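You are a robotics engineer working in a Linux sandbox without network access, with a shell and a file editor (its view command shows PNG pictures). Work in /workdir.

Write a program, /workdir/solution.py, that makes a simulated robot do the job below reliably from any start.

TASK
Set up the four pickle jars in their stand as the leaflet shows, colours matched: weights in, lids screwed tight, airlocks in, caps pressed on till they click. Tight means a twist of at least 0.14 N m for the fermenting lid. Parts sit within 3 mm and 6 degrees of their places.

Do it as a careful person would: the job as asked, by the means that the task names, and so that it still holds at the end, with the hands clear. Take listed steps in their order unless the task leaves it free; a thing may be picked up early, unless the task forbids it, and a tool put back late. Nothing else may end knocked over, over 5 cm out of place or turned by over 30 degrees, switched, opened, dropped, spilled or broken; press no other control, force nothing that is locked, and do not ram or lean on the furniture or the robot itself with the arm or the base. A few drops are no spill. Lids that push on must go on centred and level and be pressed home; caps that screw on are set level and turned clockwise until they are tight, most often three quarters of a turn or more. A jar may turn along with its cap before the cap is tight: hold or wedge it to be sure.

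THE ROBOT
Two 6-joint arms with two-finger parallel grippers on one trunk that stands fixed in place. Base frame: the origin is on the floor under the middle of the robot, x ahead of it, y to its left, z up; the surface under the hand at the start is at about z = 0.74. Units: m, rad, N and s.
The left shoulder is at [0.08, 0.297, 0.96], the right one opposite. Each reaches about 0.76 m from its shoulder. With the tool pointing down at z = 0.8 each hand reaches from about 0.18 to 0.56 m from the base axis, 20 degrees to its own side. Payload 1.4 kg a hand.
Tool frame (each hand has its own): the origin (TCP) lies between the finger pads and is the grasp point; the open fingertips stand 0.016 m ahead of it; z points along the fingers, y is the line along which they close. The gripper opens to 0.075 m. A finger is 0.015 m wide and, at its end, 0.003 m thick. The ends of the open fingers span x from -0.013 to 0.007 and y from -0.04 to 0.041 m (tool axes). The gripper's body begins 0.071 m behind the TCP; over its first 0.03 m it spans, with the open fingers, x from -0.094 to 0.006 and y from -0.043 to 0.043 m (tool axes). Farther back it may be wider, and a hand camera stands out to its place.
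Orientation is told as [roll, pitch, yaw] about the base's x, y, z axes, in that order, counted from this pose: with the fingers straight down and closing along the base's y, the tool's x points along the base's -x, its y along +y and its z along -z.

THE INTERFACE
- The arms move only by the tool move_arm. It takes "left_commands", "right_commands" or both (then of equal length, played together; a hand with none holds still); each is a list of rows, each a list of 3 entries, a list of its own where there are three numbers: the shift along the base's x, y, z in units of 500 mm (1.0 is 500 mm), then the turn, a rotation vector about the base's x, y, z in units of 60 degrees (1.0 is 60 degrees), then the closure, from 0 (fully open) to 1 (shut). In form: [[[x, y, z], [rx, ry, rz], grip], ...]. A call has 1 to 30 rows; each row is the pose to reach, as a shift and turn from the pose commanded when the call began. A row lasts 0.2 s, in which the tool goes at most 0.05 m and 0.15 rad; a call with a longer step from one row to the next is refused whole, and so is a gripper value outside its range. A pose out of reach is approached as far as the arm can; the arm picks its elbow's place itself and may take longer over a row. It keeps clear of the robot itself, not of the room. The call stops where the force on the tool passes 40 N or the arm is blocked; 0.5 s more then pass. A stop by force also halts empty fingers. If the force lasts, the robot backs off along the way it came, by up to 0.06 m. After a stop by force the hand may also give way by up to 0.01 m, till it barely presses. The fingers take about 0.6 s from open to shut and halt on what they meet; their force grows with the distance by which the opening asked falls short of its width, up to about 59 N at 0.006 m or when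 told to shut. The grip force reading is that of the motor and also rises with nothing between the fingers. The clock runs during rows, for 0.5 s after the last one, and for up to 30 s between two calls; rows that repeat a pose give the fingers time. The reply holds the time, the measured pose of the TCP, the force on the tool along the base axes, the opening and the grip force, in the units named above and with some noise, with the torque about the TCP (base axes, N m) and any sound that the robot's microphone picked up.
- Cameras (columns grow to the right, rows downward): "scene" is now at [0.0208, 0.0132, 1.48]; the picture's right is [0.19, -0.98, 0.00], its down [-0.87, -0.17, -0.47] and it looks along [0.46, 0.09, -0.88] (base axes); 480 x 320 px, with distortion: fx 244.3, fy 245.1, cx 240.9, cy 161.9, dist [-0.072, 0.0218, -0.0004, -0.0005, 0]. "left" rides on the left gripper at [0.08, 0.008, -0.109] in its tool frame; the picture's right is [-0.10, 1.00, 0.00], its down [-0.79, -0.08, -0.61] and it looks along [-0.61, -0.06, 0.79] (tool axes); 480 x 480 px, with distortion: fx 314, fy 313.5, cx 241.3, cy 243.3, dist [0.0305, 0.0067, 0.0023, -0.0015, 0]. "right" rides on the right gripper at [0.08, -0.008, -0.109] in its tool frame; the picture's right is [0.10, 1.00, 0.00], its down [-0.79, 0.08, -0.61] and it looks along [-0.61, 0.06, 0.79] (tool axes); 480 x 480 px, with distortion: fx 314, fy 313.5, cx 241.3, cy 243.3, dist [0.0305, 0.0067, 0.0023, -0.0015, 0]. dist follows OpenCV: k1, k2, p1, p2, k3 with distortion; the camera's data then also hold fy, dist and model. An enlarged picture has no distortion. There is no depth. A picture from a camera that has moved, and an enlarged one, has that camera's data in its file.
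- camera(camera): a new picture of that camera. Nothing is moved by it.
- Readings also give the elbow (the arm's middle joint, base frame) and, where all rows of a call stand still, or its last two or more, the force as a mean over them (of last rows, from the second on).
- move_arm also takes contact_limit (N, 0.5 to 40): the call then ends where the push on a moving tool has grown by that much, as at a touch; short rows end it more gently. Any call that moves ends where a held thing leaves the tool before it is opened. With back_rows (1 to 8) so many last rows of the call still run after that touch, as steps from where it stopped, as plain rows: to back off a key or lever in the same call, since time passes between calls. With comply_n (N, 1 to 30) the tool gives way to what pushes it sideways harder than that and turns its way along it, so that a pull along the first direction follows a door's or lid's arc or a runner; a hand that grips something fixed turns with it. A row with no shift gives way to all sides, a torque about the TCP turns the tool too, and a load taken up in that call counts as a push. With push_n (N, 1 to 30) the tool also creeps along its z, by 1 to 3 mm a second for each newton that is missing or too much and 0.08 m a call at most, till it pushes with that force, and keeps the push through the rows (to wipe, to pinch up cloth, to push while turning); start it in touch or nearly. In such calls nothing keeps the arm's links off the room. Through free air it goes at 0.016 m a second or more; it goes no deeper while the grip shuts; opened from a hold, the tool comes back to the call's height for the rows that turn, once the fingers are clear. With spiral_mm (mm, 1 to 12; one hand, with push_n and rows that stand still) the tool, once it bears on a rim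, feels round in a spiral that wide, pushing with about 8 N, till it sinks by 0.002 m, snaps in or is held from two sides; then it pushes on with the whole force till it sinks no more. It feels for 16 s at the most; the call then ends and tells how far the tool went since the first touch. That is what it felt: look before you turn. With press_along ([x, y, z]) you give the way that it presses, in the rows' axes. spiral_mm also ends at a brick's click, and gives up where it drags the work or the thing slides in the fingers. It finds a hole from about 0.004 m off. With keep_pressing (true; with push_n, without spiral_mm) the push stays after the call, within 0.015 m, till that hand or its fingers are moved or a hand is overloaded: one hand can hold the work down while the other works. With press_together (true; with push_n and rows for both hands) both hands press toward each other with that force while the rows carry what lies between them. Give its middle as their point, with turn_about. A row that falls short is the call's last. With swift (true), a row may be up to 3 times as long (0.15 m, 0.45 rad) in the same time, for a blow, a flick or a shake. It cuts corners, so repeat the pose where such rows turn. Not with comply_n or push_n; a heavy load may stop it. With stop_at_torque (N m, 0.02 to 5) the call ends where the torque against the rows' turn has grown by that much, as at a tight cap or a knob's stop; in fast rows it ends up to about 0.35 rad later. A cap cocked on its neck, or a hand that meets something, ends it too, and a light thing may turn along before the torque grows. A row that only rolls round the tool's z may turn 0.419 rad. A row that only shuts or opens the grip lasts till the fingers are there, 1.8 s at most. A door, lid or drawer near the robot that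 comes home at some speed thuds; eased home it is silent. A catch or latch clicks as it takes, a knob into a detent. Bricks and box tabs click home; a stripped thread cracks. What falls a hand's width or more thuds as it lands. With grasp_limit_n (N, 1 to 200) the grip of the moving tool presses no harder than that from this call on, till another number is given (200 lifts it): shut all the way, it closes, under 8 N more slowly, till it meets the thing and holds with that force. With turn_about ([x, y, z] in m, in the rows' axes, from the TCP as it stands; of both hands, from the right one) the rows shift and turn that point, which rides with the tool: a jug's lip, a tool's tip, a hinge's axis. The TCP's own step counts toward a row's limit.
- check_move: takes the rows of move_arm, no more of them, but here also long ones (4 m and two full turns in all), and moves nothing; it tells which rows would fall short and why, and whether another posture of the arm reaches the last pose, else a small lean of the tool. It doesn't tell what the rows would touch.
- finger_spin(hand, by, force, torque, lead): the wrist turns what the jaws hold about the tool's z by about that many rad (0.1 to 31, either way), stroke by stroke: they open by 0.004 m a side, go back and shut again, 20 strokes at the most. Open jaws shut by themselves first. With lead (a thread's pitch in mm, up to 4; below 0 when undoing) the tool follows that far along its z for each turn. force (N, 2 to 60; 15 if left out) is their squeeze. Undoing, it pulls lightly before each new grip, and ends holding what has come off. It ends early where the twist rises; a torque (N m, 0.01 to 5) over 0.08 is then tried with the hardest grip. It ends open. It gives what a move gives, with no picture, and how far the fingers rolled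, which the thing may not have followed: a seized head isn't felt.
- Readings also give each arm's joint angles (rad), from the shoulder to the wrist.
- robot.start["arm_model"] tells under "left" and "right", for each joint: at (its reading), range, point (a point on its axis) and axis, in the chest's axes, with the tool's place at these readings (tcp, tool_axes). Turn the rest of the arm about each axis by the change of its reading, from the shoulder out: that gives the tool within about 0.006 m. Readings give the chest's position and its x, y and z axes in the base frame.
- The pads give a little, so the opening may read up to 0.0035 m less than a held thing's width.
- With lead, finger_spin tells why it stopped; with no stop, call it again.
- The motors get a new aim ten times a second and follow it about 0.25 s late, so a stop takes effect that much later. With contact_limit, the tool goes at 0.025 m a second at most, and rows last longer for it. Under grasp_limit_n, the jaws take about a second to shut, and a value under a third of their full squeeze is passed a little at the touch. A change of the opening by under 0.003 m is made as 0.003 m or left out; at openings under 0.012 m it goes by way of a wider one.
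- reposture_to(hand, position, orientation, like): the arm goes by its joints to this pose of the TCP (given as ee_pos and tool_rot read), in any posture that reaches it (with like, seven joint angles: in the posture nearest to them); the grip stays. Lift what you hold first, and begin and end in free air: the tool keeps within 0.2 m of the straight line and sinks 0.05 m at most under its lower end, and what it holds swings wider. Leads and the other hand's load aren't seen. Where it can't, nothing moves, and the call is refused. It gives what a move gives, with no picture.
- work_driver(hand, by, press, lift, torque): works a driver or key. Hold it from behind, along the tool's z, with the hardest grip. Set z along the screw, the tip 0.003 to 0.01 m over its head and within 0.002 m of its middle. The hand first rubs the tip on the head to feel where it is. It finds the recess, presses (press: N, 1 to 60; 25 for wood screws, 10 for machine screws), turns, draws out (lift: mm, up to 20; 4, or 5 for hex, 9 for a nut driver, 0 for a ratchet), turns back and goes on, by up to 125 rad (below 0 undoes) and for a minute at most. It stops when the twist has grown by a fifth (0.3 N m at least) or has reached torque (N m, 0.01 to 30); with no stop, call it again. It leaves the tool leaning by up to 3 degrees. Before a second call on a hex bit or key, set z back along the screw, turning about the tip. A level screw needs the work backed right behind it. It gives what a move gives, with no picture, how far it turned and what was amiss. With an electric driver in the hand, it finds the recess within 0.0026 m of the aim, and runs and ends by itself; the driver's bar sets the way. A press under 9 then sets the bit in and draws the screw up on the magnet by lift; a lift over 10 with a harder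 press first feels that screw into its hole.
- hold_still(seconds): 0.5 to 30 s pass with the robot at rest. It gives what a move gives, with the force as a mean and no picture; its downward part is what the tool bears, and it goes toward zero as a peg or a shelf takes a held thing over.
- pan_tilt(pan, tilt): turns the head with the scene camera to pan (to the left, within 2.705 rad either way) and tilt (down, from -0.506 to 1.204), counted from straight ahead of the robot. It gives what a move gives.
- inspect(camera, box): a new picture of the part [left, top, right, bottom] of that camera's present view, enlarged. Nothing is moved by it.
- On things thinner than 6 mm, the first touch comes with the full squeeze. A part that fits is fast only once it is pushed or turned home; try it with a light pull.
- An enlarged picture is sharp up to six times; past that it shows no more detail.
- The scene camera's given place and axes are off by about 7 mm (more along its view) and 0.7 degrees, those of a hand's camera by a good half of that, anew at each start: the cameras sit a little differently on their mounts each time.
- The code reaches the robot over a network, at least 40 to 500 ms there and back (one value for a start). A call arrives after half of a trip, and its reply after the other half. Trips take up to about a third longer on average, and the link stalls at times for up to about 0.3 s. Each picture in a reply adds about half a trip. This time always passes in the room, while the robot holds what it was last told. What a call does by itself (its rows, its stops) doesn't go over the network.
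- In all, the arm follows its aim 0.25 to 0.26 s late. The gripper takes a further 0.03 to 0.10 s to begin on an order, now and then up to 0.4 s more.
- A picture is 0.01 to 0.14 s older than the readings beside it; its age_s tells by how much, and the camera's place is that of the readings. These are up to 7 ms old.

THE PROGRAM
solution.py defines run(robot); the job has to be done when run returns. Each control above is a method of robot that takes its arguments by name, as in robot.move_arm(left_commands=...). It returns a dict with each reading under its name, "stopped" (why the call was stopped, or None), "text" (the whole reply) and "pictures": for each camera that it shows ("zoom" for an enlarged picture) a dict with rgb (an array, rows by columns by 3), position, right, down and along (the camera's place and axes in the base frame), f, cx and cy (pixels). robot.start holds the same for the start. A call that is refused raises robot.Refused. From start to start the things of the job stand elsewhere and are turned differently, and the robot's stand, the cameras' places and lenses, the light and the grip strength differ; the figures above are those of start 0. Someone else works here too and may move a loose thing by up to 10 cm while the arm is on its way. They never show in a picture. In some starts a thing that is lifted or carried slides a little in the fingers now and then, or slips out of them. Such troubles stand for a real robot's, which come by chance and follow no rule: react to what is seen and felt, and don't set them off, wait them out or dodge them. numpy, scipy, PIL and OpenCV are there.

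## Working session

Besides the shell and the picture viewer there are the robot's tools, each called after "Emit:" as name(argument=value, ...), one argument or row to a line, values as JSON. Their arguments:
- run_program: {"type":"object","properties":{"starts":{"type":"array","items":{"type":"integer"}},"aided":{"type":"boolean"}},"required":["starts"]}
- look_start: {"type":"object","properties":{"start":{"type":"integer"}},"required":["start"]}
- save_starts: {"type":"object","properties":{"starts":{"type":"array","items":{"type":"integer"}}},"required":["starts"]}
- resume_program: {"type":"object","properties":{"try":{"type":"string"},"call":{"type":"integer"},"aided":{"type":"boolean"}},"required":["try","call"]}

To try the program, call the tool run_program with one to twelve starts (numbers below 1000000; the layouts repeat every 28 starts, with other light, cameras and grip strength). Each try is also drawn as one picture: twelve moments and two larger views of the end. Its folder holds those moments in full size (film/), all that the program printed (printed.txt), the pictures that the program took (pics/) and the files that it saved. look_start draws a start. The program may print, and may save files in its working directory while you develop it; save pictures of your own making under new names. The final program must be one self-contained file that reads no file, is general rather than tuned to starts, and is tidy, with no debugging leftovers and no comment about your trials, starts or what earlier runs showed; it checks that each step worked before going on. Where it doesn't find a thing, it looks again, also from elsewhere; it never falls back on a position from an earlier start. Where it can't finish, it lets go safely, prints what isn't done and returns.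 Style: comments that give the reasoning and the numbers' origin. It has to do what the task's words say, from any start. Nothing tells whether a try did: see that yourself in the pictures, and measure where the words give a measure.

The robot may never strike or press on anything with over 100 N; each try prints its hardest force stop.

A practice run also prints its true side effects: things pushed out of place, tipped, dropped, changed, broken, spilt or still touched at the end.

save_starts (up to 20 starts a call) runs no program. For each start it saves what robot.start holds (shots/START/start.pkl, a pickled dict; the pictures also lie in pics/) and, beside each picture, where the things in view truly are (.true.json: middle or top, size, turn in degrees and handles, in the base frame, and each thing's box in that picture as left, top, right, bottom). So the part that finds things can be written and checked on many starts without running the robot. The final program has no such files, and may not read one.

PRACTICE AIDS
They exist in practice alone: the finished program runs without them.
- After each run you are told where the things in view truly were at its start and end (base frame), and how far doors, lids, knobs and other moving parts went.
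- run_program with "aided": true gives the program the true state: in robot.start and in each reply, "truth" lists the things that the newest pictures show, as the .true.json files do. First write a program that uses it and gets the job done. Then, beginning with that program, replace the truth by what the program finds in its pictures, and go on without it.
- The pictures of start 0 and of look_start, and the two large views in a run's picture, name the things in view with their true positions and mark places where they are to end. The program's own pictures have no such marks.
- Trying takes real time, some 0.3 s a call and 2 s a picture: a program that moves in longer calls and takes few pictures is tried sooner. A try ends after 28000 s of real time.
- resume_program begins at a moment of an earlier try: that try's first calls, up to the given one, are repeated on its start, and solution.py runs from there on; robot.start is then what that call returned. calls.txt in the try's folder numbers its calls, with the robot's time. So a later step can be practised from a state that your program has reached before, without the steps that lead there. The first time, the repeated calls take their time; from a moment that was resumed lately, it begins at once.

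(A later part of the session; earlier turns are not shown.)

Emit:
run_program(
  starts=[348,349,350,351,352,353,354,355,356,357,358,359],
)

```text
start 348: the program ran to its end; ended at 1603 s after 979 calls; force stops 0; side effects: none; picture: runs/048_start348/film.png
truly, at the start (base frame, m): pickle stand middle [0.502, 0.067, 0.753], turned -88.0 degrees; fermenting cabbage jar middle [0.346, -0.256, 0.787], turned 174.0 degrees; pickling weight middle [0.402, 0.281, 0.751], turned -9.0 degrees; airlock middle [0.691, 0.268, 0.777], turned -90.0 degrees; fermenting radish jar middle [0.723, 0.353, 0.787], turned 87.0 degrees; pickling weight middle [0.536, 0.446, 0.751], turned 30.0 degrees; airlock middle [0.592, 0.526, 0.777], turned -71.0 degrees; fermenting carrot jar middle [0.465, -0.259, 0.787], turned -27.0 degrees; pickling weight middle [0.504, 0.312, 0.751], turned 108.0 degrees; airlock middle [0.684, 0.18, 0.777], turned -60.0 degrees; fermenting beetroot jar middle [0.364, 0.523, 0.787], turned -55.0 degrees; pickling weight middle [0.322, 0.282, 0.751], turned -168.0 degrees; airlock middle [0.656, 0.082, 0.777], turned 179.0 degrees; fermenting lid middle [0.341, 0.182, 0.753], turned -129.0 degrees; airlock cap middle [0.609, 0.007, 0.746], turned -42.0 degrees; fermenting lid middle [0.34, -0.118, 0.753], turned 82.0 degrees
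truly, at the end (base frame, m): pickle stand middle [0.502, 0.067, 0.753], turned -88.0 degrees; fermenting cabbage jar middle [0.503, 0.202, 0.798], turned -169.0 degrees; pickling weight middle [0.505, 0.111, 0.832], turned -50.0 degrees; airlock middle [0.506, 0.112, 0.884], turned -106.0 degrees; fermenting radish jar middle [0.506, 0.112, 0.798], turned -6.0 degrees; pickling weight middle [0.51, 0.024, 0.832], turned -76.0 degrees; airlock middle [0.503, 0.202, 0.884], turned -107.0 degrees; fermenting carrot jar middle [0.51, 0.022, 0.798], turned -53.0 degrees; pickling weight middle [0.51, -0.068, 0.832], turned 12.0 degrees; airlock middle [0.51, 0.022, 0.884], turned -67.0 degrees; fermenting beetroot jar middle [0.512, -0.069, 0.798], turned 155.0 degrees; pickling weight middle [0.501, 0.203, 0.832], turned 150.0 degrees; airlock middle [0.513, -0.068, 0.884], turned 175.0 degrees; fermenting lid middle [0.503, 0.202, 0.846], turned 124.0 degrees; airlock cap middle [0.503, 0.202, 0.919], turned -20.0 degrees; fermenting lid middle [0.506, 0.112, 0.846], turned -21.0 degrees
All four jars are set up.

start 349: the program ran to its end; ended at 1573 s after 1013 calls; force stops 0; side effects: none; picture: runs/048_start349/film.png
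truly, at the start (base frame, m): pickle stand middle [0.474, -0.081, 0.753], turned -91.0 degrees; fermenting cabbage jar middle [0.496, -0.34, 0.787], turned 82.0 degrees; pickling weight middle [0.644, 0.193, 0.751], turned 10.0 degrees; fermenting radish jar middle [0.301, 0.471, 0.787], turned -161.0 degrees; pickling weight middle [0.597, 0.106, 0.751], turned 63.0 degrees; airlock middle [0.659, 0.326, 0.777], turned -163.0 degrees; fermenting carrot jar middle [0.329, -0.387, 0.787], turned -151.0 degrees; pickling weight middle [0.448, 0.425, 0.751], turned -34.0 degrees; airlock middle [0.323, 0.004, 0.777], turned 6.0 degrees; fermenting beetroot jar middle [0.455, 0.214, 0.787], turned 142.0 degrees; pickling weight middle [0.454, 0.303, 0.751], turned 161.0 degrees; airlock middle [0.58, 0.456, 0.777], turned 102.0 degrees; fermenting lid middle [0.605, -0.014, 0.753], turned 42.0 degrees; airlock cap middle [0.367, -0.183, 0.746], turned -5.0 degrees; fermenting lid middle [0.282, -0.256, 0.753], turned 108.0 degrees; airlock cap middle [0.569, -0.148, 0.746], turned 57.0 degrees
truly, at the end (base frame, m): pickle stand middle [0.473, -0.081, 0.753], turned -91.0 degrees; fermenting cabbage jar middle [0.48, 0.054, 0.798], turned 57.0 degrees; pickling weight middle [0.476, -0.216, 0.832], turned -53.0 degrees; airlock middle [0.48, 0.054, 0.884], turned -131.0 degrees; fermenting radish jar middle [0.479, -0.036, 0.798], turned 1.0 degrees; pickling weight middle [0.477, -0.127, 0.832], turned 7.0 degrees; airlock middle [0.478, -0.126, 0.884], turned 149.0 degrees; fermenting carrot jar middle [0.478, -0.126, 0.798], turned -140.0 degrees; pickling weight middle [0.477, -0.036, 0.832], turned -161.0 degrees; airlock middle [0.476, -0.216, 0.884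], turned -32.0 degrees; fermenting beetroot jar middle [0.476, -0.216, 0.798], turned 93.0 degrees; pickling weight middle [0.479, 0.055, 0.832], turned 65.0 degrees; airlock middle [0.478, -0.036, 0.884], turned 46.0 degrees; fermenting lid middle [0.48, 0.054, 0.846], turned -102.0 degrees; airlock cap middle [0.478, -0.036, 0.919], turned 21.0 degrees; fermenting lid middle [0.479, -0.036, 0.846], turned -61.0 degrees
the red jar is not where it should be; looking again
All four jars are set up.

start 350: the program ran to its end; ended at 2128 s after 1228 calls; force stops 0; side effects: none; picture: runs/048_start350/film.png
truly, at the start (base frame, m): pickle stand middle [0.519, -0.06, 0.753], turned -90.0 degrees; fermenting cabbage jar middle [0.352, -0.465, 0.787], turned -170.0 degrees; pickling weight middle [0.465, 0.177, 0.751], turned -9.0 degrees; airlock middle [0.783, 0.304, 0.777], turned 4.0 degrees; fermenting radish jar middle [0.534, 0.344, 0.787], turned 175.0 degrees; pickling weight middle [0.657, 0.081, 0.751], turned 75.0 degrees; airlock middle [0.674, 0.226, 0.777], turned 128.0 degrees; fermenting carrot jar middle [0.654, -0.344, 0.787], turned -90.0 degrees; pickling weight middle [0.423, 0.358, 0.751], turned 163.0 degrees; airlock middle [0.425, 0.287, 0.777], turned -126.0 degrees; fermenting beetroot jar middle [0.415, 0.449, 0.787], turned 135.0 degrees; pickling weight middle [0.349, 0.167, 0.751], turned -23.0 degrees; airlock middle [0.531, 0.179, 0.777], turned -91.0 degrees; fermenting lid middle [0.402, -0.257, 0.753], turned 81.0 degrees; airlock cap middle [0.651, -0.128, 0.746], turned -123.0 degrees; fermenting lid middle [0.351, -0.092, 0.753], turned -16.0 degrees
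truly, at the end (base frame, m): pickle stand middle [0.519, -0.06, 0.753], turned -90.0 degrees; fermenting cabbage jar middle [0.427, -0.408, 0.768], turned 141.0 degrees; pickling weight middle [0.526, -0.016, 0.832], turned -75.0 degrees; airlock middle [0.783, 0.304, 0.777], turned 4.0 degrees; fermenting radish jar middle [0.525, -0.014, 0.798], turned 91.0 degrees; pickling weight middle [0.657, 0.081, 0.751], turned 75.0 degrees; airlock middle [0.524, -0.194, 0.884], turned 90.0 degrees; fermenting carrot jar middle [0.525, -0.104, 0.798], turned -108.0 degrees; pickling weight middle [0.526, -0.105, 0.832], turned 45.0 degrees; airlock middle [0.525, -0.014, 0.884], turned -161.0 degrees; fermenting beetroot jar middle [0.524, -0.195, 0.798], turned 58.0 degrees; pickling weight middle [0.524, -0.195, 0.832], turned -129.0 degrees; airlock middle [0.525, -0.104, 0.884], turned -119.0 degrees; fermenting lid middle [0.402, -0.257, 0.753], turned 81.0 degrees; fermenting lid middle [0.525, -0.014, 0.846], turned -143.0 degrees; airlock cap middle [0.524, -0.194, 0.919], turned -21.0 degrees
stopped in row 5 (right hand): the held thing left the tool; the commanded pose is now the measured one; looking again
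no jar is found that can be brought to its place; looking again
no jar is found that can be brought to its place; looking again
no jar is found that can be brought to its place; looking again
no jar is found that can be brought to its place; looking again
no jar is found that can be brought to its place; looking again
no jar is found that can be brought to its place; looking again
no jar is found that can be brought to its place; looking again
no jar is found that can be brought to its place; looking again
no jar is found that can be brought to its place; looking again
Not done: green jar, green weight, green lid, green airlock, green cap

start 351: the program ran to its end; ended at 1568 s after 1043 calls; force stops 0; side effects: none; picture: runs/048_start351/film.png
truly, at the start (base frame, m): pickle stand middle [0.47, 0.005, 0.753], turned -88.0 degrees; fermenting cabbage jar middle [0.444, -0.453, 0.787], turned 51.0 degrees; pickling weight middle [0.283, 0.284, 0.751], turned 131.0 degrees; airlock middle [0.501, 0.408, 0.777], turned 110.0 degrees; fermenting radish jar middle [0.736, 0.46, 0.787], turned -102.0 degrees; pickling weight middle [0.703, 0.2, 0.751], turned 42.0 degrees; fermenting carrot jar middle [0.399, -0.238, 0.787], turned 27.0 degrees; pickling weight middle [0.277, 0.077, 0.751], turned -69.0 degrees; airlock middle [0.448, 0.379, 0.777], turned -77.0 degrees; fermenting beetroot jar middle [0.287, -0.024, 0.787], turned 63.0 degrees; pickling weight middle [0.342, 0.405, 0.751], turned -58.0 degrees; airlock middle [0.367, 0.268, 0.777], turned 102.0 degrees; fermenting lid middle [0.588, 0.085, 0.753], turned -14.0 degrees; airlock cap middle [0.274, -0.147, 0.746], turned 19.0 degrees; fermenting lid middle [0.369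, -0.34, 0.753], turned -155.0 degrees; airlock cap middle [0.495, -0.332, 0.746], turned 146.0 degrees
truly, at the end (base frame, m): pickle stand middle [0.469, 0.005, 0.753], turned -88.0 degrees; fermenting cabbage jar middle [0.472, 0.14, 0.798], turned 71.0 degrees; pickling weight middle [0.472, 0.051, 0.832], turned 102.0 degrees; airlock middle [0.473, 0.05, 0.884], turned 64.0 degrees; fermenting radish jar middle [0.473, 0.05, 0.798], turned -164.0 degrees; pickling weight middle [0.474, -0.041, 0.832], turned -99.0 degrees; airlock middle [0.478, -0.131, 0.884], turned 138.0 degrees; fermenting carrot jar middle [0.475, -0.04, 0.798], turned -37.0 degrees; pickling weight middle [0.477, -0.13, 0.832], turned -138.0 degrees; airlock middle [0.475, -0.04, 0.884], turned -129.0 degrees; fermenting beetroot jar middle [0.479, -0.131, 0.798], turned 3.0 degrees; pickling weight middle [0.471, 0.141, 0.832], turned -157.0 degrees; airlock middle [0.472, 0.14, 0.884], turned 86.0 degrees; fermenting lid middle [0.472, 0.14, 0.846], turned -153.0 degrees; airlock cap middle [0.472, 0.14, 0.919], turned 61.0 degrees; fermenting lid middle [0.473, 0.05, 0.846], turned 121.0 degrees
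All four jars are set up.

start 352: the program ran to its end; ended at 1515 s after 993 calls; force stops 0; side effects: none; picture: runs/048_start352/film.png
truly, at the start (base frame, m): pickle stand middle [0.469, -0.01, 0.753], turned -90.0 degrees; fermenting cabbage jar middle [0.294, -0.521, 0.787], turned 127.0 degrees; pickling weight middle [0.282, 0.413, 0.751], turned 46.0 degrees; airlock middle [0.581, 0.483, 0.777], turned 0.0 degrees; fermenting radish jar middle [0.585, 0.154, 0.787], turned -149.0 degrees; pickling weight middle [0.302, -0.025, 0.751], turned 61.0 degrees; airlock middle [0.356, 0.427, 0.777], turned -105.0 degrees; fermenting carrot jar middle [0.301, -0.318, 0.787], turned 127.0 degrees; pickling weight middle [0.308, 0.345, 0.751], turned -88.0 degrees; airlock middle [0.321, 0.165, 0.777], turned -58.0 degrees; fermenting beetroot jar middle [0.492, 0.418, 0.787], turned 164.0 degrees; pickling weight middle [0.479, 0.297, 0.751], turned 133.0 degrees; airlock middle [0.717, 0.334, 0.777], turned 0.0 degrees; fermenting lid middle [0.599, -0.005, 0.753], turned 93.0 degrees; airlock cap middle [0.58, -0.126, 0.746], turned 172.0 degrees; fermenting lid middle [0.327, -0.132, 0.753], turned -168.0 degrees
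truly, at the end (base frame, m): pickle stand middle [0.469, -0.01, 0.753], turned -90.0 degrees; fermenting cabbage jar middle [0.474, 0.126, 0.798], turned -156.0 degrees; pickling weight middle [0.473, -0.053, 0.832], turned -101.0 degrees; airlock middle [0.474, -0.054, 0.884], turned -61.0 degrees; fermenting radish jar middle [0.474, 0.035, 0.798], turned 148.0 degrees; pickling weight middle [0.474, -0.146, 0.832], turned 2.0 degrees; airlock middle [0.474, 0.035, 0.884], turned -163.0 degrees; fermenting carrot jar middle [0.474, -0.055, 0.798], turned 112.0 degrees; pickling weight middle [0.472, 0.036, 0.832], turned 171.0 degrees; airlock middle [0.474, 0.126, 0.884], turned -54.0 degrees; fermenting beetroot jar middle [0.474, -0.145, 0.798], turned 50.0 degrees; pickling weight middle [0.474, 0.125, 0.832], turned 69.0 degrees; airlock middle [0.474, -0.145, 0.884], turned -57.0 degrees; fermenting lid middle [0.474, 0.126, 0.846], turned -18.0 degrees; airlock cap middle [0.474, 0.126, 0.919], turned 141.0 degrees; fermenting lid middle [0.474, 0.035, 0.846], turned 88.0 degrees
All four jars are set up.

start 353: the program ran to its end; ended at 1712 s after 1069 calls; force stops 0; side effects: none; picture: runs/048_start353/film.png
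truly, at the start (base frame, m): pickle stand middle [0.547, -0.019, 0.753], turned -107.0 degrees; fermenting cabbage jar middle [0.55, -0.481, 0.787], turned -60.0 degrees; pickling weight middle [0.398, 0.227, 0.751], turned 47.0 degrees; airlock middle [0.492, 0.255, 0.777], turned 69.0 degrees; fermenting radish jar middle [0.694, 0.406, 0.787], turned -136.0 degrees; pickling weight middle [0.464, 0.351, 0.751], turned 180.0 degrees; airlock middle [0.523, 0.325, 0.777], turned -142.0 degrees; fermenting carrot jar middle [0.4, -0.352, 0.787], turned 175.0 degrees; pickling weight middle [0.281, 0.209, 0.751], turned 158.0 degrees; airlock middle [0.466, 0.5, 0.777], turned 53.0 degrees; fermenting beetroot jar middle [0.291, 0.305, 0.787], turned 55.0 degrees; pickling weight middle [0.381, 0.136, 0.751], turned 4.0 degrees; airlock middle [0.752, 0.291, 0.777], turned 12.0 degrees; fermenting lid middle [0.321, 0.031, 0.753], turned -5.0 degrees; airlock cap middle [0.512, -0.354, 0.746], turned 22.0 degrees; fermenting lid middle [0.648, -0.276, 0.753], turned 115.0 degrees
truly, at the end (base frame, m): pickle stand middle [0.546, -0.02, 0.753], turned -107.0 degrees; fermenting cabbage jar middle [0.591, 0.109, 0.798], turned -72.0 degrees; pickling weight middle [0.59, 0.108, 0.832], turned -34.0 degrees; airlock middle [0.565, 0.022, 0.884], turned 46.0 degrees; fermenting radish jar middle [0.565, 0.022, 0.798], turned 168.0 degrees; pickling weight middle [0.563, 0.021, 0.832], turned 125.0 degrees; airlock middle [0.538, -0.064, 0.884], turned 178.0 degrees; fermenting carrot jar middle [0.538, -0.064, 0.798], turned 146.0 degrees; pickling weight middle [0.537, -0.064, 0.832], turned 53.0 degrees; airlock middle [0.591, 0.108, 0.884], turned 5.0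 degrees; fermenting beetroot jar middle [0.511, -0.151, 0.798], turned -18.0 degrees; pickling weight middle [0.512, -0.151, 0.832], turned -60.0 degrees; airlock middle [0.512, -0.15, 0.884], turned -8.0 degrees; fermenting lid middle [0.591, 0.109, 0.846], turned -140.0 degrees; airlock cap middle [0.565, 0.022, 0.919], turned 61.0 degrees; fermenting lid middle [0.565, 0.022, 0.846], turned 34.0 degrees
All four jars are set up.

start 354: the program ran to its end; ended at 1636 s after 1066 calls; force stops 0; side effects: none; picture: runs/048_start354/film.png
truly, at the start (base frame, m): pickle stand middle [0.395, -0.045, 0.753], turned -86.0 degrees; fermenting cabbage jar middle [0.253, -0.374, 0.787], turned -171.0 degrees; pickling weight middle [0.377, 0.345, 0.751], turned 104.0 degrees; airlock middle [0.458, 0.394, 0.777], turned -26.0 degrees; fermenting radish jar middle [0.604, 0.281, 0.787], turned 16.0 degrees; pickling weight middle [0.247, 0.349, 0.751], turned -161.0 degrees; airlock middle [0.522, 0.083, 0.777], turned 115.0 degrees; fermenting carrot jar middle [0.497, -0.423, 0.787], turned 131.0 degrees; pickling weight middle [0.259, 0.424, 0.751], turned -25.0 degrees; airlock middle [0.558, -0.031, 0.777], turned -129.0 degrees; fermenting beetroot jar middle [0.346, 0.208, 0.787], turned 170.0 degrees; pickling weight middle [0.256, 0.206, 0.751], turned 137.0 degrees; airlock middle [0.656, 0.373, 0.777], turned -123.0 degrees; fermenting lid middle [0.208, -0.175, 0.753], turned -5.0 degrees; airlock cap middle [0.526, -0.18, 0.746], turned 69.0 degrees; fermenting lid middle [0.262, -0.285, 0.753], turned -81.0 degrees
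truly, at the end (base frame, m): pickle stand middle [0.395, -0.045, 0.753], turned -86.0 degrees; fermenting cabbage jar middle [0.391, 0.09, 0.798], turned -149.0 degrees; pickling weight middle [0.39, 0.091, 0.832], turned 27.0 degrees; airlock middle [0.391, 0.09, 0.884], turned -72.0 degrees; fermenting radish jar middle [0.397, 0.0, 0.798], turned -106.0 degrees; airlock middle [0.397, 0.0, 0.884], turned 105.0 degrees; fermenting carrot jar middle [0.403, -0.089, 0.798], turned 122.0 degrees; airlock middle [0.408, -0.179, 0.884], turned -146.0 degrees; fermenting beetroot jar middle [0.408, -0.18, 0.798], turned 116.0 degrees; airlock middle [0.403, -0.089, 0.884], turned -177.0 degrees; fermenting lid middle [0.391, 0.09, 0.846], turned -80.0 degrees; airlock cap middle [0.391, 0.09, 0.919], turned 88.0 degrees; fermenting lid middle [0.397, 0.0, 0.846], turned 107.0 degrees; airlock cap middle [0.397, 0.0, 0.919], turned -161.0 degrees; fermenting lid middle [0.403, -0.089, 0.846], turned -49.0 degrees; airlock cap middle [0.403, -0.089, 0.919], turned 180.0 degrees
stopped in row 5 (right hand): the held thing left the tool; the commanded pose is now the measured one; looking again
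All four jars are set up.

start 355: the program ran to its end; ended at 1764 s after 1002 calls; force stops 0; side effects: none; picture: runs/048_start355/film.png
truly, at the start (base frame, m): pickle stand middle [0.46, -0.015, 0.753], turned -91.0 degrees; fermenting cabbage jar middle [0.574, -0.203, 0.787], turned 120.0 degrees; pickling weight middle [0.289, 0.185, 0.751], turned 99.0 degrees; airlock middle [0.676, 0.326, 0.777], turned 86.0 degrees; fermenting radish jar middle [0.491, 0.376, 0.787], turned -59.0 degrees; pickling weight middle [0.286, 0.282, 0.751], turned -88.0 degrees; airlock middle [0.66, 0.455, 0.777], turned 180.0 degrees; fermenting carrot jar middle [0.235, -0.21, 0.787], turned -107.0 degrees; airlock middle [0.641, 0.064, 0.777], turned -10.0 degrees; fermenting beetroot jar middle [0.415, 0.277, 0.787], turned -58.0 degrees; pickling weight middle [0.335, 0.099, 0.751], turned -175.0 degrees; airlock middle [0.267, 0.125, 0.777], turned -171.0 degrees; fermenting lid middle [0.305, 0.019, 0.753], turned -6.0 degrees; airlock cap middle [0.641, -0.074, 0.746], turned 147.0 degrees; fermenting lid middle [0.342, -0.185, 0.753], turned -95.0 degrees; airlock cap middle [0.36, -0.316, 0.746], turned -16.0 degrees
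truly, at the end (base frame, m): pickle stand middle [0.459, -0.015, 0.753], turned -91.0 degrees; fermenting cabbage jar middle [0.467, 0.12, 0.798], turned 131.0 degrees; pickling weight middle [0.46, -0.151, 0.832], turned 26.0 degrees; airlock middle [0.465, 0.03, 0.884], turned 50.0 degrees; fermenting radish jar middle [0.465, 0.03, 0.798], turned -178.0 degrees; pickling weight middle [0.465, 0.029, 0.832], turned -144.0 degrees; airlock middle [0.465, -0.06, 0.884], turned 122.0 degrees; fermenting carrot jar middle [0.465, -0.06, 0.798], turned -132.0 degrees; airlock middle [0.461, -0.151, 0.884], turned -26.0 degrees; fermenting beetroot jar middle [0.461, -0.151, 0.798], turned -150.0 degrees; pickling weight middle [0.467, 0.122, 0.832], turned 179.0 degrees; airlock middle [0.467, 0.12, 0.884], turned -145.0 degrees; fermenting lid middle [0.467, 0.12, 0.846], turned -104.0 degrees; airlock cap middle [0.465, 0.03, 0.919], turned 149.0 degrees; fermenting lid middle [0.465, 0.03, 0.846], turned 130.0 degrees; airlock cap middle [0.461, -0.151, 0.919], turned 12.0 degrees
the red jar is not where it should be; looking again
All four jars are set up.

start 356: the program ran to its end; ended at 1839 s after 1164 calls; force stops 0; side effects: none; picture: runs/048_start356/film.png
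truly, at the start (base frame, m): pickle stand middle [0.57, -0.01, 0.753], turned -90.0 degrees; fermenting cabbage jar middle [0.693, -0.243, 0.787], turned 137.0 degrees; pickling weight middle [0.442, 0.043, 0.751], turned 143.0 degrees; airlock middle [0.42, 0.39, 0.777], turned -148.0 degrees; fermenting radish jar middle [0.494, 0.433, 0.787], turned -26.0 degrees; pickling weight middle [0.411, 0.478, 0.751], turned 128.0 degrees; fermenting carrot jar middle [0.584, -0.393, 0.787], turned 159.0 degrees; pickling weight middle [0.676, 0.484, 0.751], turned -168.0 degrees; airlock middle [0.719, 0.207, 0.777], turned 3.0 degrees; fermenting beetroot jar middle [0.441, 0.309, 0.787], turned -73.0 degrees; pickling weight middle [0.383, 0.168, 0.751], turned 76.0 degrees; airlock middle [0.538, 0.234, 0.777], turned -95.0 degrees; fermenting lid middle [0.688, -0.049, 0.753], turned -40.0 degrees; airlock cap middle [0.46, -0.191, 0.746], turned 70.0 degrees; fermenting lid middle [0.502, -0.288, 0.753], turned -169.0 degrees; airlock cap middle [0.426, -0.422, 0.746], turned 144.0 degrees
truly, at the end (base frame, m): pickle stand middle [0.569, -0.01, 0.753], turned -90.0 degrees; fermenting cabbage jar middle [0.575, 0.126, 0.798], turned 22.0 degrees; pickling weight middle [0.573, -0.144, 0.832], turned 59.0 degrees; airlock middle [0.575, 0.126, 0.884], turned 177.0 degrees; fermenting radish jar middle [0.575, 0.036, 0.798], turned -110.0 degrees; pickling weight middle [0.574, 0.035, 0.832], turned 64.0 degrees; airlock middle [0.574, -0.144, 0.884], turned 142.0 degrees; fermenting carrot jar middle [0.575, -0.054, 0.798], turned 171.0 degrees; pickling weight middle [0.574, -0.055, 0.832], turned 110.0 degrees; airlock middle [0.575, -0.054, 0.884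], turned -20.0 degrees; fermenting beetroot jar middle [0.574, -0.144, 0.798], turned -147.0 degrees; pickling weight middle [0.576, 0.127, 0.832], turned -30.0 degrees; airlock middle [0.575, 0.036, 0.884], turned -115.0 degrees; fermenting lid middle [0.575, 0.126, 0.846], turned 136.0 degrees; airlock cap middle [0.575, -0.054, 0.919], turned 79.0 degrees; fermenting lid middle [0.575, 0.036, 0.846], turned 109.0 degrees
the purple jar is not where it was; looking again
the yellow jar sits too far askew in the fingers; looking again
the airlock is not where it was; looking again
All four jars are set up.

start 357: the program ran to its end; ended at 1971 s after 1026 calls; force stops 0; side effects: none; picture: runs/048_start357/film.png
truly, at the start (base frame, m): pickle stand middle [0.478, -0.015, 0.753], turned -89.0 degrees; fermenting cabbage jar middle [0.34, -0.256, 0.787], turned -102.0 degrees; pickling weight middle [0.282, 0.386, 0.751], turned -6.0 degrees; airlock middle [0.486, 0.377, 0.777], turned -64.0 degrees; fermenting radish jar middle [0.596, 0.073, 0.787], turned 22.0 degrees; pickling weight middle [0.261, 0.161, 0.751], turned 127.0 degrees; airlock middle [0.67, 0.417, 0.777], turned -11.0 degrees; fermenting carrot jar middle [0.462, -0.498, 0.787], turned -93.0 degrees; pickling weight middle [0.367, 0.444, 0.751], turned -120.0 degrees; airlock middle [0.265, 0.06, 0.777], turned 154.0 degrees; fermenting beetroot jar middle [0.484, 0.252, 0.787], turned -179.0 degrees; pickling weight middle [0.347, 0.312, 0.751], turned 50.0 degrees; airlock middle [0.639, 0.334, 0.755], turned 96.0 degrees; fermenting lid middle [0.599, -0.041, 0.753], turned -85.0 degrees; airlock cap middle [0.432, -0.27, 0.746], turned 61.0 degrees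; fermenting lid middle [0.307, -0.103, 0.753], turned -4.0 degrees
truly, at the end (base frame, m): pickle stand middle [0.477, -0.015, 0.753], turned -89.0 degrees; fermenting cabbage jar middle [0.479, 0.121, 0.798], turned -89.0 degrees; pickling weight middle [0.484, -0.059, 0.832], turned -145.0 degrees; airlock middle [0.479, 0.121, 0.884], turned -99.0 degrees; fermenting radish jar middle [0.482, 0.031, 0.798], turned -61.0 degrees; pickling weight middle [0.484, -0.15, 0.832], turned 53.0 degrees; airlock middle [0.482, 0.031, 0.884], turned -55.0 degrees; fermenting carrot jar middle [0.483, -0.059, 0.798], turned -71.0 degrees; airlock middle [0.484, -0.15, 0.884], turned 114.0 degrees; fermenting beetroot jar middle [0.485, -0.15, 0.798], turned 98.0 degrees; pickling weight middle [0.477, 0.122, 0.832], turned -5.0 degrees; airlock middle [0.483, -0.059, 0.884], turned 138.0 degrees; fermenting lid middle [0.479, 0.121, 0.846], turned 178.0 degrees; airlock cap middle [0.483, -0.059, 0.919], turned 90.0 degrees; fermenting lid middle [0.482, 0.031, 0.846], turned -135.0 degrees; airlock cap middle [0.482, 0.031, 0.919], turned 51.0 degrees
All four jars are set up.

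start 358: the program ran to its end; ended at 1515 s after 1024 calls; force stops 0; side effects: none; picture: runs/048_start358/film.png
truly, at the start (base frame, m): pickle stand middle [0.461, 0.036, 0.753], turned -88.0 degrees; fermenting cabbage jar middle [0.468, -0.418, 0.787], turned 85.0 degrees; pickling weight middle [0.749, 0.335, 0.751], turned -122.0 degrees; airlock middle [0.652, 0.549, 0.777], turned 144.0 degrees; fermenting radish jar middle [0.4, 0.522, 0.787], turned -116.0 degrees; pickling weight middle [0.339, 0.378, 0.751], turned -103.0 degrees; airlock middle [0.505, 0.373, 0.777], turned 30.0 degrees; fermenting carrot jar middle [0.395, -0.279, 0.787], turned -8.0 degrees; pickling weight middle [0.461, 0.286, 0.751], turned -57.0 degrees; airlock middle [0.712, 0.399, 0.777], turned -74.0 degrees; fermenting beetroot jar middle [0.336, 0.045, 0.787], turned 159.0 degrees; pickling weight middle [0.319, 0.168, 0.751], turned 90.0 degrees; airlock middle [0.582, 0.226, 0.777], turned 152.0 degrees; fermenting lid middle [0.585, 0.123, 0.753], turned -155.0 degrees; airlock cap middle [0.34, -0.197, 0.746], turned -5.0 degrees; fermenting lid middle [0.357, -0.406, 0.753], turned -99.0 degrees
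truly, at the end (base frame, m): pickle stand middle [0.461, 0.036, 0.753], turned -88.0 degrees; fermenting cabbage jar middle [0.46, 0.172, 0.798], turned 127.0 degrees; pickling weight middle [0.471, -0.098, 0.832], turned 99.0 degrees; airlock middle [0.468, -0.007, 0.884], turned 83.0 degrees; fermenting radish jar middle [0.464, 0.082, 0.798], turned 148.0 degrees; pickling weight middle [0.459, 0.173, 0.832], turned -165.0 degrees; airlock middle [0.46, 0.172, 0.884], turned 4.0 degrees; fermenting carrot jar middle [0.468, -0.008, 0.798], turned 3.0 degrees; airlock middle [0.472, -0.098, 0.884], turned -134.0 degrees; fermenting beetroot jar middle [0.471, -0.099, 0.798], turned 57.0 degrees; pickling weight middle [0.463, 0.084, 0.832], turned 54.0 degrees; airlock middle [0.463, 0.082, 0.884], turned 130.0 degrees; fermenting lid middle [0.46, 0.172, 0.846], turned 84.0 degrees; airlock cap middle [0.468, -0.007, 0.919], turned 9.0 degrees; fermenting lid middle [0.464, 0.082, 0.846], turned -149.0 degrees; airlock cap middle [0.472, -0.098, 0.919], turned 177.0 degrees
the airlock is not where it was; looking again
the cap is not where it should be; looking again
All four jars are set up.

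start 359: the program ran to its end; ended at 1872 s after 1110 calls; force stops 0; side effects: none; picture: runs/048_start359/film.png
truly, at the start (base frame, m): pickle stand middle [0.519, -0.01, 0.753], turned -90.0 degrees; fermenting cabbage jar middle [0.635, 0.004, 0.787], turned 66.0 degrees; pickling weight middle [0.306, 0.049, 0.751], turned -61.0 degrees; airlock middle [0.58, 0.218, 0.755], turned -51.0 degrees; fermenting radish jar middle [0.418, 0.3, 0.787], turned 161.0 degrees; pickling weight middle [0.717, 0.382, 0.751], turned -42.0 degrees; airlock middle [0.44, 0.38, 0.777], turned -49.0 degrees; pickling weight middle [0.541, 0.462, 0.751], turned -78.0 degrees; airlock middle [0.64, 0.144, 0.777], turned 148.0 degrees; fermenting beetroot jar middle [0.513, 0.27, 0.787], turned -55.0 degrees; pickling weight middle [0.416, 0.149, 0.751], turned 125.0 degrees; airlock middle [0.341, 0.193, 0.777], turned -167.0 degrees; fermenting lid middle [0.403, 0.045, 0.753], turned -135.0 degrees; airlock cap middle [0.624, -0.21, 0.746], turned -27.0 degrees; fermenting lid middle [0.384, -0.194, 0.753], turned 145.0 degrees; airlock cap middle [0.566, -0.376, 0.746], turned -68.0 degrees
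truly, at the end (base frame, m): pickle stand middle [0.519, -0.01, 0.753], turned -90.0 degrees; fermenting cabbage jar middle [0.525, 0.125, 0.798], turned 16.0 degrees; airlock middle [0.524, -0.145, 0.884], turned 116.0 degrees; fermenting radish jar middle [0.526, 0.035, 0.798], turned -46.0 degrees; pickling weight middle [0.524, -0.053, 0.832], turned 163.0 degrees; airlock middle [0.526, 0.035, 0.884], turned -90.0 degrees; fermenting carrot jar middle [0.525, -0.054, 0.798], turned 12.0 degrees; pickling weight middle [0.525, 0.126, 0.832], turned -160.0 degrees; airlock middle [0.525, -0.054, 0.884], turned 132.0 degrees; fermenting beetroot jar middle [0.524, -0.145, 0.798], turned -176.0 degrees; pickling weight middle [0.527, 0.036, 0.832], turned -58.0 degrees; airlock middle [0.525, 0.125, 0.884], turned -167.0 degrees; fermenting lid middle [0.525, 0.125, 0.846], turned 91.0 degrees; airlock cap middle [0.525, 0.125, 0.919], turned 7.0 degrees; fermenting lid middle [0.526, 0.035, 0.846], turned -83.0 degrees; airlock cap middle [0.526, 0.035, 0.919], turned -25.0 degrees
stopped in row 6 (left hand): the held thing left the tool; the commanded pose is now the measured one; looking again
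All four jars are set up.
```

```bash
cd /workdir && cat endv.py && python3 endv.py 048 /tmp/end.png 348:0.502,0.067 349:0.473,-0.081 350:0.519,-0.06 351:0.469,0.005 352:0.469,-0.01 353:0.546,-0.02 354:0.395,-0.045 355:0.459,-0.015 356:0.569,-0.01 357:0.477,-0.015 358:0.461,0.036 359:0.519,-0.01; cmp solution.py tmp/solution_048.py && echo same
```

```text
"""endv.py RUN out start:x,y ... : the stand, re-projected from the last head tiles"""
import sys,glob,json,re,numpy as np,cv2
run,out=sys.argv[1:3]; ims=[]
for a in sys.argv[3:]:
    s,xy=a.split(':'); c=np.r_[[float(v) for v in xy.split(',')],0.845]
    fs=sorted(glob.glob(f'runs/{run}_start{s}/pics/*_zoom.json'),key=lambda f:int(re.findall(r'(\d+)_zoom',f)[0]))[-6:]
    W,H,F=520,330,820; img=np.zeros((H,W,3),np.uint8)
    for f in fs:
        d=json.load(open(f)); p=np.array(d['position']); R=np.array([d['right'],d['down'],d['along']])
        z=(c-p)/np.linalg.norm(c-p); x=np.cross(z,[0,0,1]); x/=np.linalg.norm(x); V=np.array([x,np.cross(z,x),z])
        k=np.linalg.norm(c-p)/0.42*W
        K=np.array([[d['f'],0,d['cx']],[0,d.get('fy',d['f']),d['cy']],[0,0,1]]); Kv=np.array([[k,0,W/2],[0,k,H/2],[0,0,1]])
        src=cv2.imread(f[:-4]+'png'); M=Kv@V@R.T@np.linalg.inv(K)
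        m=cv2.warpPerspective(np.ones(src.shape[:2],np.uint8),M,(W,H),flags=cv2.INTER_NEAREST)>0
        img[m]=cv2.warpPerspective(src,M,(W,H),flags=cv2.INTER_CUBIC,borderMode=cv2.BORDER_REPLICATE)[m]
    cv2.putText(img,s,(5,22),0,0.8,(0,0,255),2); ims.append(img)
while len(ims)%3: ims.append(ims[0]*0)
cv2.imwrite(out,np.vstack([np.hstack(ims[i:i+3]) for i in range(0,len(ims),3)]))
same
```

View /workdir/runs/048_start350/film.png

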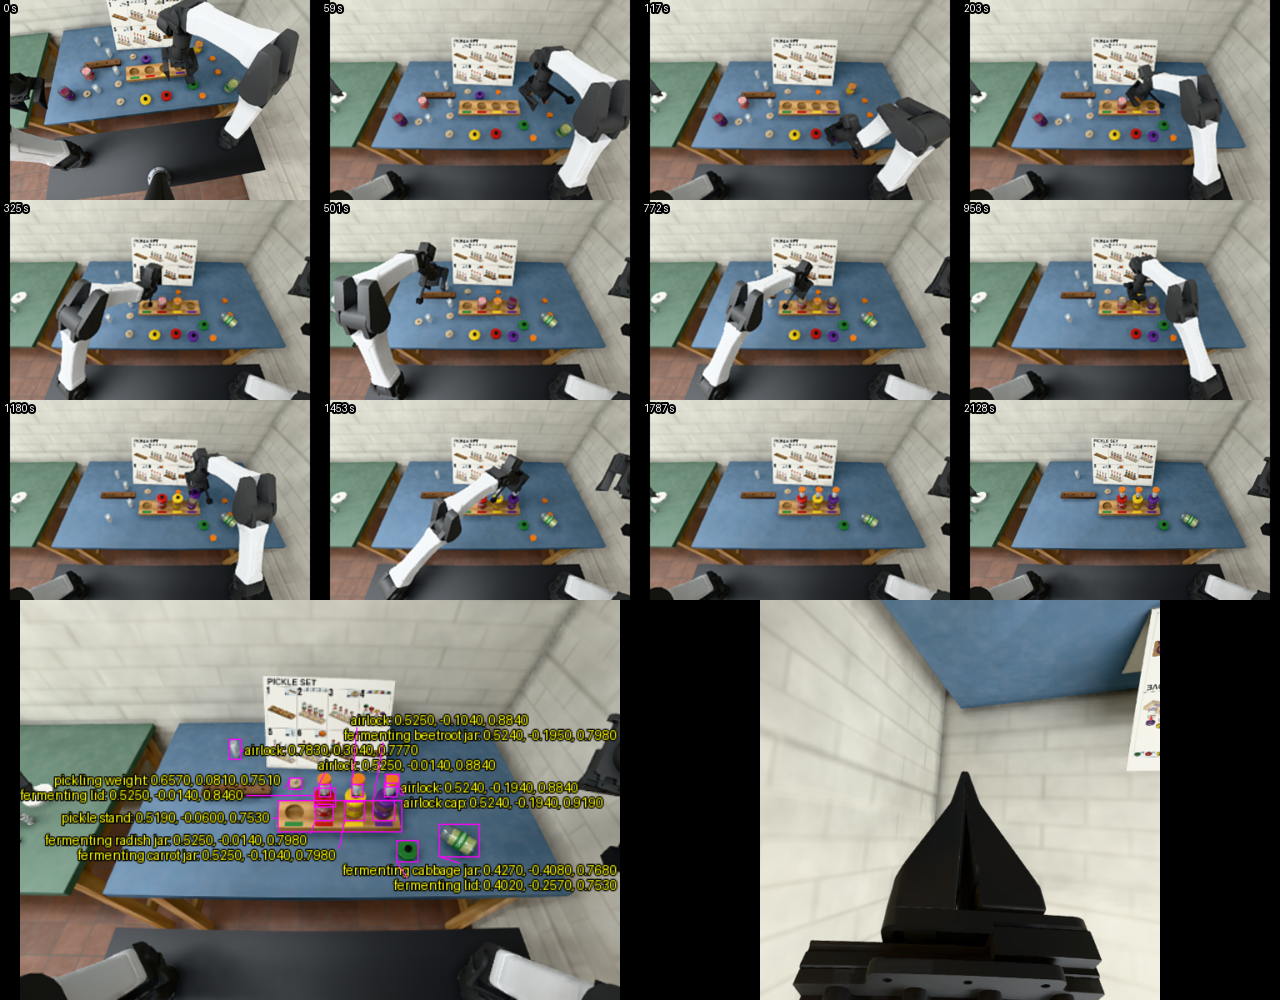

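View /tmp/end.png

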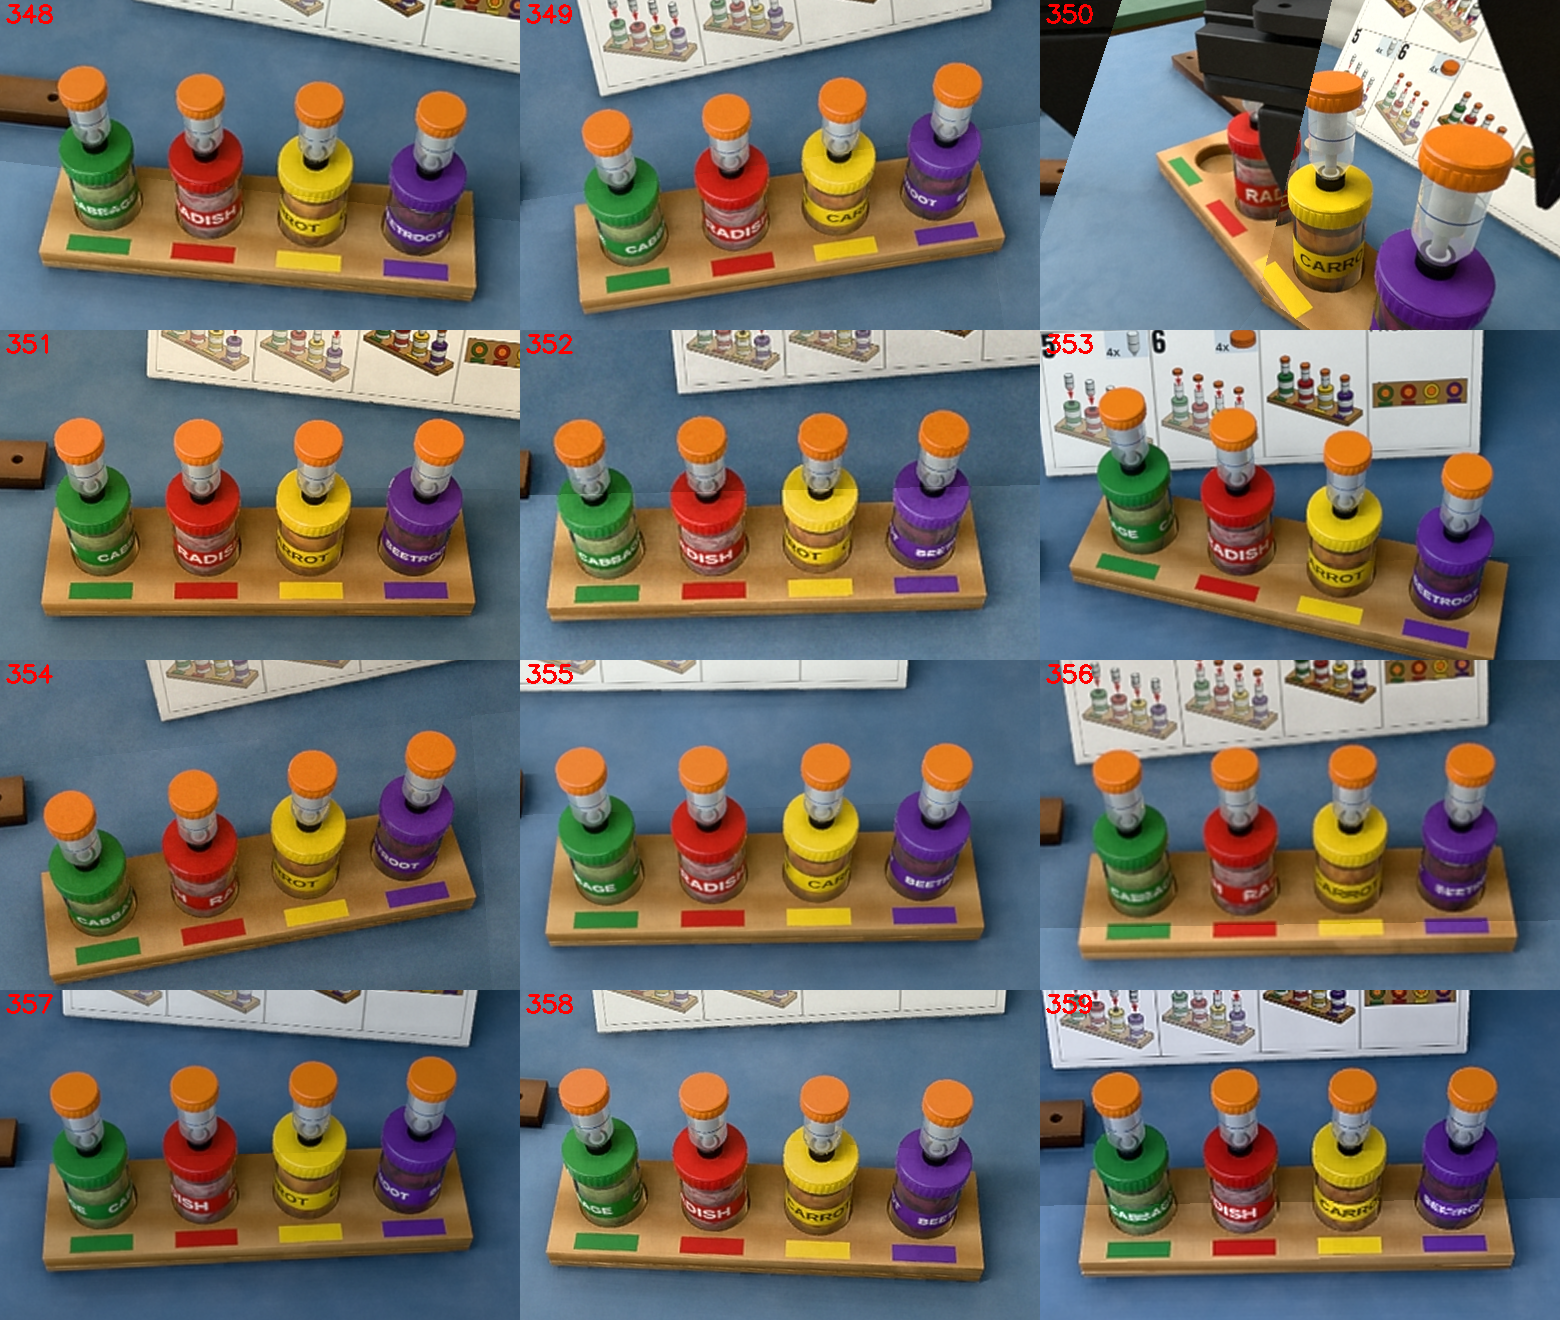

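```bash
cd /workdir && sed -n 135,278p src/h_plan.py; cat xf.py; cat pc.py
```

```text
        return best

    def sweep(self, room, pose):
        """The widest run of headings, the anticlockwise end first, through which this hold can turn a thing."""
        offset = pose.p - yaw_axis(self.arm.hand)
        headings = np.arctan2(offset[1], offset[0]) + np.arange(90, -91, -5) * DEG
        free = [room.clearance(self.arm, tool, self.hold.opening, slack=-0.1) > 0.008
                and self.arm.posture_for(tool.moved(UP * (self.rise(pose) + 0.01)), 0.0) is not None
                for tool in (self.tool(pose, heading) for heading in headings)]
        runs = [list(headings[list(run)]) for ok, run in itertools.groupby(range(len(free)), free.__getitem__) if ok]
        return max(runs, key=len, default=[])


def polar(arm, tool):
    """A tool's pose as distance, bearing and height about the arm's yaw axis, and three angles."""
    offset = tool.p - yaw_axis(arm.hand)
    bearing = np.arctan2(offset[1], offset[0])
    angles = Rotation.from_matrix(about(2, -bearing) @ tool.R @ TOOL_DOWN).as_euler("ZXY")
    return np.r_[norm(offset[:2]), bearing, tool.p[2], angles]


def from_polar(arm, values):
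    out, bearing, height, heading, roll, pitch = values
    return Pose(yaw_axis(arm.hand) * [1, 1, 0] + about(2, bearing) @ [out, 0, height],
                about(2, bearing + heading) @ about(0, roll) @ about(1, pitch) @ TOOL_DOWN)


def find_path(room, arm, start, goal, width, load):
    """Tool poses, a row each: up, round the yaw axis (which keeps a load upright) and down. Or None."""
    def steps(a, b, pace):
        return max(norm(np.r_[b[0] - a[0], (b[1] - a[1]) * max(a[0], b[0]), b[2] - a[2]]) / pace,
                   norm(b[3:] - a[3:] + [b[1] - a[1], 0, 0]) / (3 * pace))

    def clear(a, b, least):
        count = int(steps(a, b, 0.012)) + 2
        return all(room.clearance(arm, from_polar(arm, a + part * (b - a)), width, load, 0.055) > least
                   for part in np.linspace(0, 1, count)[:0:-1])

    def exits(tool, height):
        """Where the tool can rise to. Far out it has to draw in or to lean more; close by, to move out."""
        end, least = polar(arm, tool), min(WIDE, max(room.clearance(arm, tool, width, load, 0.055), 0.0) - 0.003)
        overs = [end + [np.clip(0.25 - end[0], -pull, pull), 0, max(height - end[2], 0), 0, 0, -lean * DEG]
                 for lean in (0, 10, 20) for pull in (0, 0.015, 0.04, 0.1, 0.2)]
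        overs.sort(key=lambda over: arm.is_stretched(from_polar(arm, over)))
        return list(itertools.islice((over for over in overs if clear(end, over, least)), 3))

    for height in min(start.p[2], goal.p[2]) + np.arange(0.01, 0.33, 0.03):
        for over in itertools.product(exits(start, height), exits(goal, height)):
            if clear(*over, WIDE - 0.0031):
                corners = [polar(arm, start), *over, polar(arm, goal)]
                return [from_polar(arm, a + part * (b - a)) for a, b in zip(corners, corners[1:])
                        if steps(a, b, 1) > 1e-4 for part in eased(steps(a, b, 0.03))]
    return None


# One carry: the tool's pose at each end, where the thing is to be then, and whether that is its place.
Leg = collections.namedtuple("Leg", "cost grasp pick put pose final")


class Planner:
    def __init__(self, world):
        self.world = world
        self.tried = []  # things and grasps since the last step that went well
        self.vetted = {}  # where each thing lay when it was found to stay within reach

    def distrust(self, thing, grasp):
        """How often much the same grasp has just gone wrong on this thing."""
        return sum(other is thing and used.arm is grasp.arm and abs(used.tilt - grasp.tilt) < 8 * DEG
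                   for other, used in self.tried)

    def tries(self, thing):
        return sum(other is thing for other, _ in self.tried)

    def grasps(self, kind, hold=None, firm=True):
        hold = hold or HOLD[kind]
        return [Grasp(arm, kind, tilt * DEG, hold, firm) for arm in self.world.arms.values() for tilt in hold.tilts]

    def all_grasps(self, thing):
        """The usual holds on a thing, those at full stretch, and any others that its state calls for."""
        kind, usual = thing.kind, HOLD[thing.kind]
        grasps = self.grasps(kind)
        for changes in STRETCH[kind] + [dict(tilts=(0, -10, -20))]:  # the last is for things close to the robot
            grasps += self.grasps(kind, usual._replace(**changes), firm=False)
        if is_lying(thing.pose):  # it is gripped from above, so the lean from its axis is near a right angle
            tilts = tuple(side * tilt for side in (1, -1) for tilt in range(30, 151, 15))
            for height in (usual.height, 0.55 * HEIGHT[kind]):
                grasps += self.grasps(kind, usual._replace(height=height, depth=0.007, tilts=tilts), firm=False)
        if thing.holder:
            thing.holder.grasp = thing.holder.grasp.as_held()
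            grasps.append(thing.holder.grasp)
        return grasps

    def choices(self, grasps, room, pose):
        found = {grasp: grasp.best(room, pose) for grasp in grasps}
        return {grasp: each for grasp, each in found.items() if each[1] is not None}

    def least_cost(self, grasps, room, pose):
        return min((cost for cost, _ in self.choices(grasps, room, pose).values()), default=np.inf)

    def starts(self, thing, grasps):
        """The ways to take a thing, or the one in which it is held."""
        if thing.holder:
            return {thing.holder.grasp: (0.0, thing.holder.tool)}
        found = self.choices(grasps, Room(self.world, [thing]), thing.pose)
        return {grasp: (cost + 0.5 * self.distrust(thing, grasp), tool) for grasp, (cost, tool) in found.items()}

    def cheapest(self, thing, legs):
        """The cheapest of these legs for which there is a way, or None."""
        room = Room(self.world, [thing])
        for leg in sorted(legs, key=lambda leg: leg.cost)[:8]:
            load = (leg.pick.inv() @ thing.pose)(envelope(thing.kind))
            start = leg.pick if thing.holder else leg.pick.moved(UP * LIFT)
            if find_path(room, leg.grasp.arm, start, leg.put.moved(UP * 0.045), leg.grasp.hold.width, load) is not None:
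                return leg
        return None

    def later_room(self, thing):
        """The room when this thing's turn comes: the earlier kinds are off the table and in the stand, which may
        have slid by 8 mm till then."""
        kinds, world = list(STACK_TOP), self.world
        gone = [other for kind in kinds[:kinds.index(thing.kind) + 1] for other in world.known(kind)]
        stacks = [Block(world.stand.pose([x, 0, 0]), 0, (0, 0), TABLE_Z + top, RADIUS[kind] + 0.008)
                  for x in POCKET_X.values() for kind, top in list(STACK_TOP.items())[:kinds.index(thing.kind) + 1]]
        return Room(world, gone, stacks)

    def hemmed_in(self, kind):
        """Things of later kinds that would be much harder to take from behind the filled stand than they are now."""
        kinds = list(STACK_TOP)
        for thing in (thing for later in kinds[kinds.index(kind) + 1:] for thing in self.world.known(later)):
            if thing.seat is None and norm(self.vetted.get(thing, 0) - thing.pose.p) > 0.01:
                grasps = self.all_grasps(thing)
                later = self.least_cost(grasps, self.later_room(thing), thing.pose)
                if later < REGRASP:
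                    self.vetted[thing] = thing.pose.p
                elif later > self.least_cost(grasps, Room(self.world, [thing]), thing.pose) + 1:
                    yield thing

    def in_the_way(self, thing):
        """Neighbours, still where they were found, without which a thing could be taken."""
        grasps = self.all_grasps(thing)
        return [other for other in self.world.parts() if other is not thing and not other.seat and not other.set_aside
                and norm(other.middle - thing.middle) < 0.25
                and self.choices(grasps, Room(self.world, [thing, other]), thing.pose)]

def main(robot): run_job(robot)
"""pc.py RUNDIR a b : calls a..b with times, picture files and camera places"""
import sys,glob,re,json
d='runs/'+sys.argv[1]; a,b=map(int,sys.argv[2:4])
calls=[l.split() for l in open(d+'/calls.txt')]
pic=[int(c[0]) for c in calls if c[-1] in('inspect','camera')]
fs=sorted(glob.glob(d+'/pics/*.png'),key=lambda f:int(re.findall(r'(\d+)_\w+.png',f)[0]))
last=0
for c in calls:
    k=int(c[0]); t=float(c[1])
    if a<=k<=b:
        if k in pic:
            f=fs[pic.index(k)+len(fs)-len(pic)]; j=json.load(open(f[:-3]+'json'))
            print(f'\n{k} t={t} {f.split("/")[-1]} {j["position"]} {j["along"]}',end=' | ')
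        else: print(f'{k}:{c[-1][:4]}{t-last:.1f}',end=' ')
    last=t
print()
```

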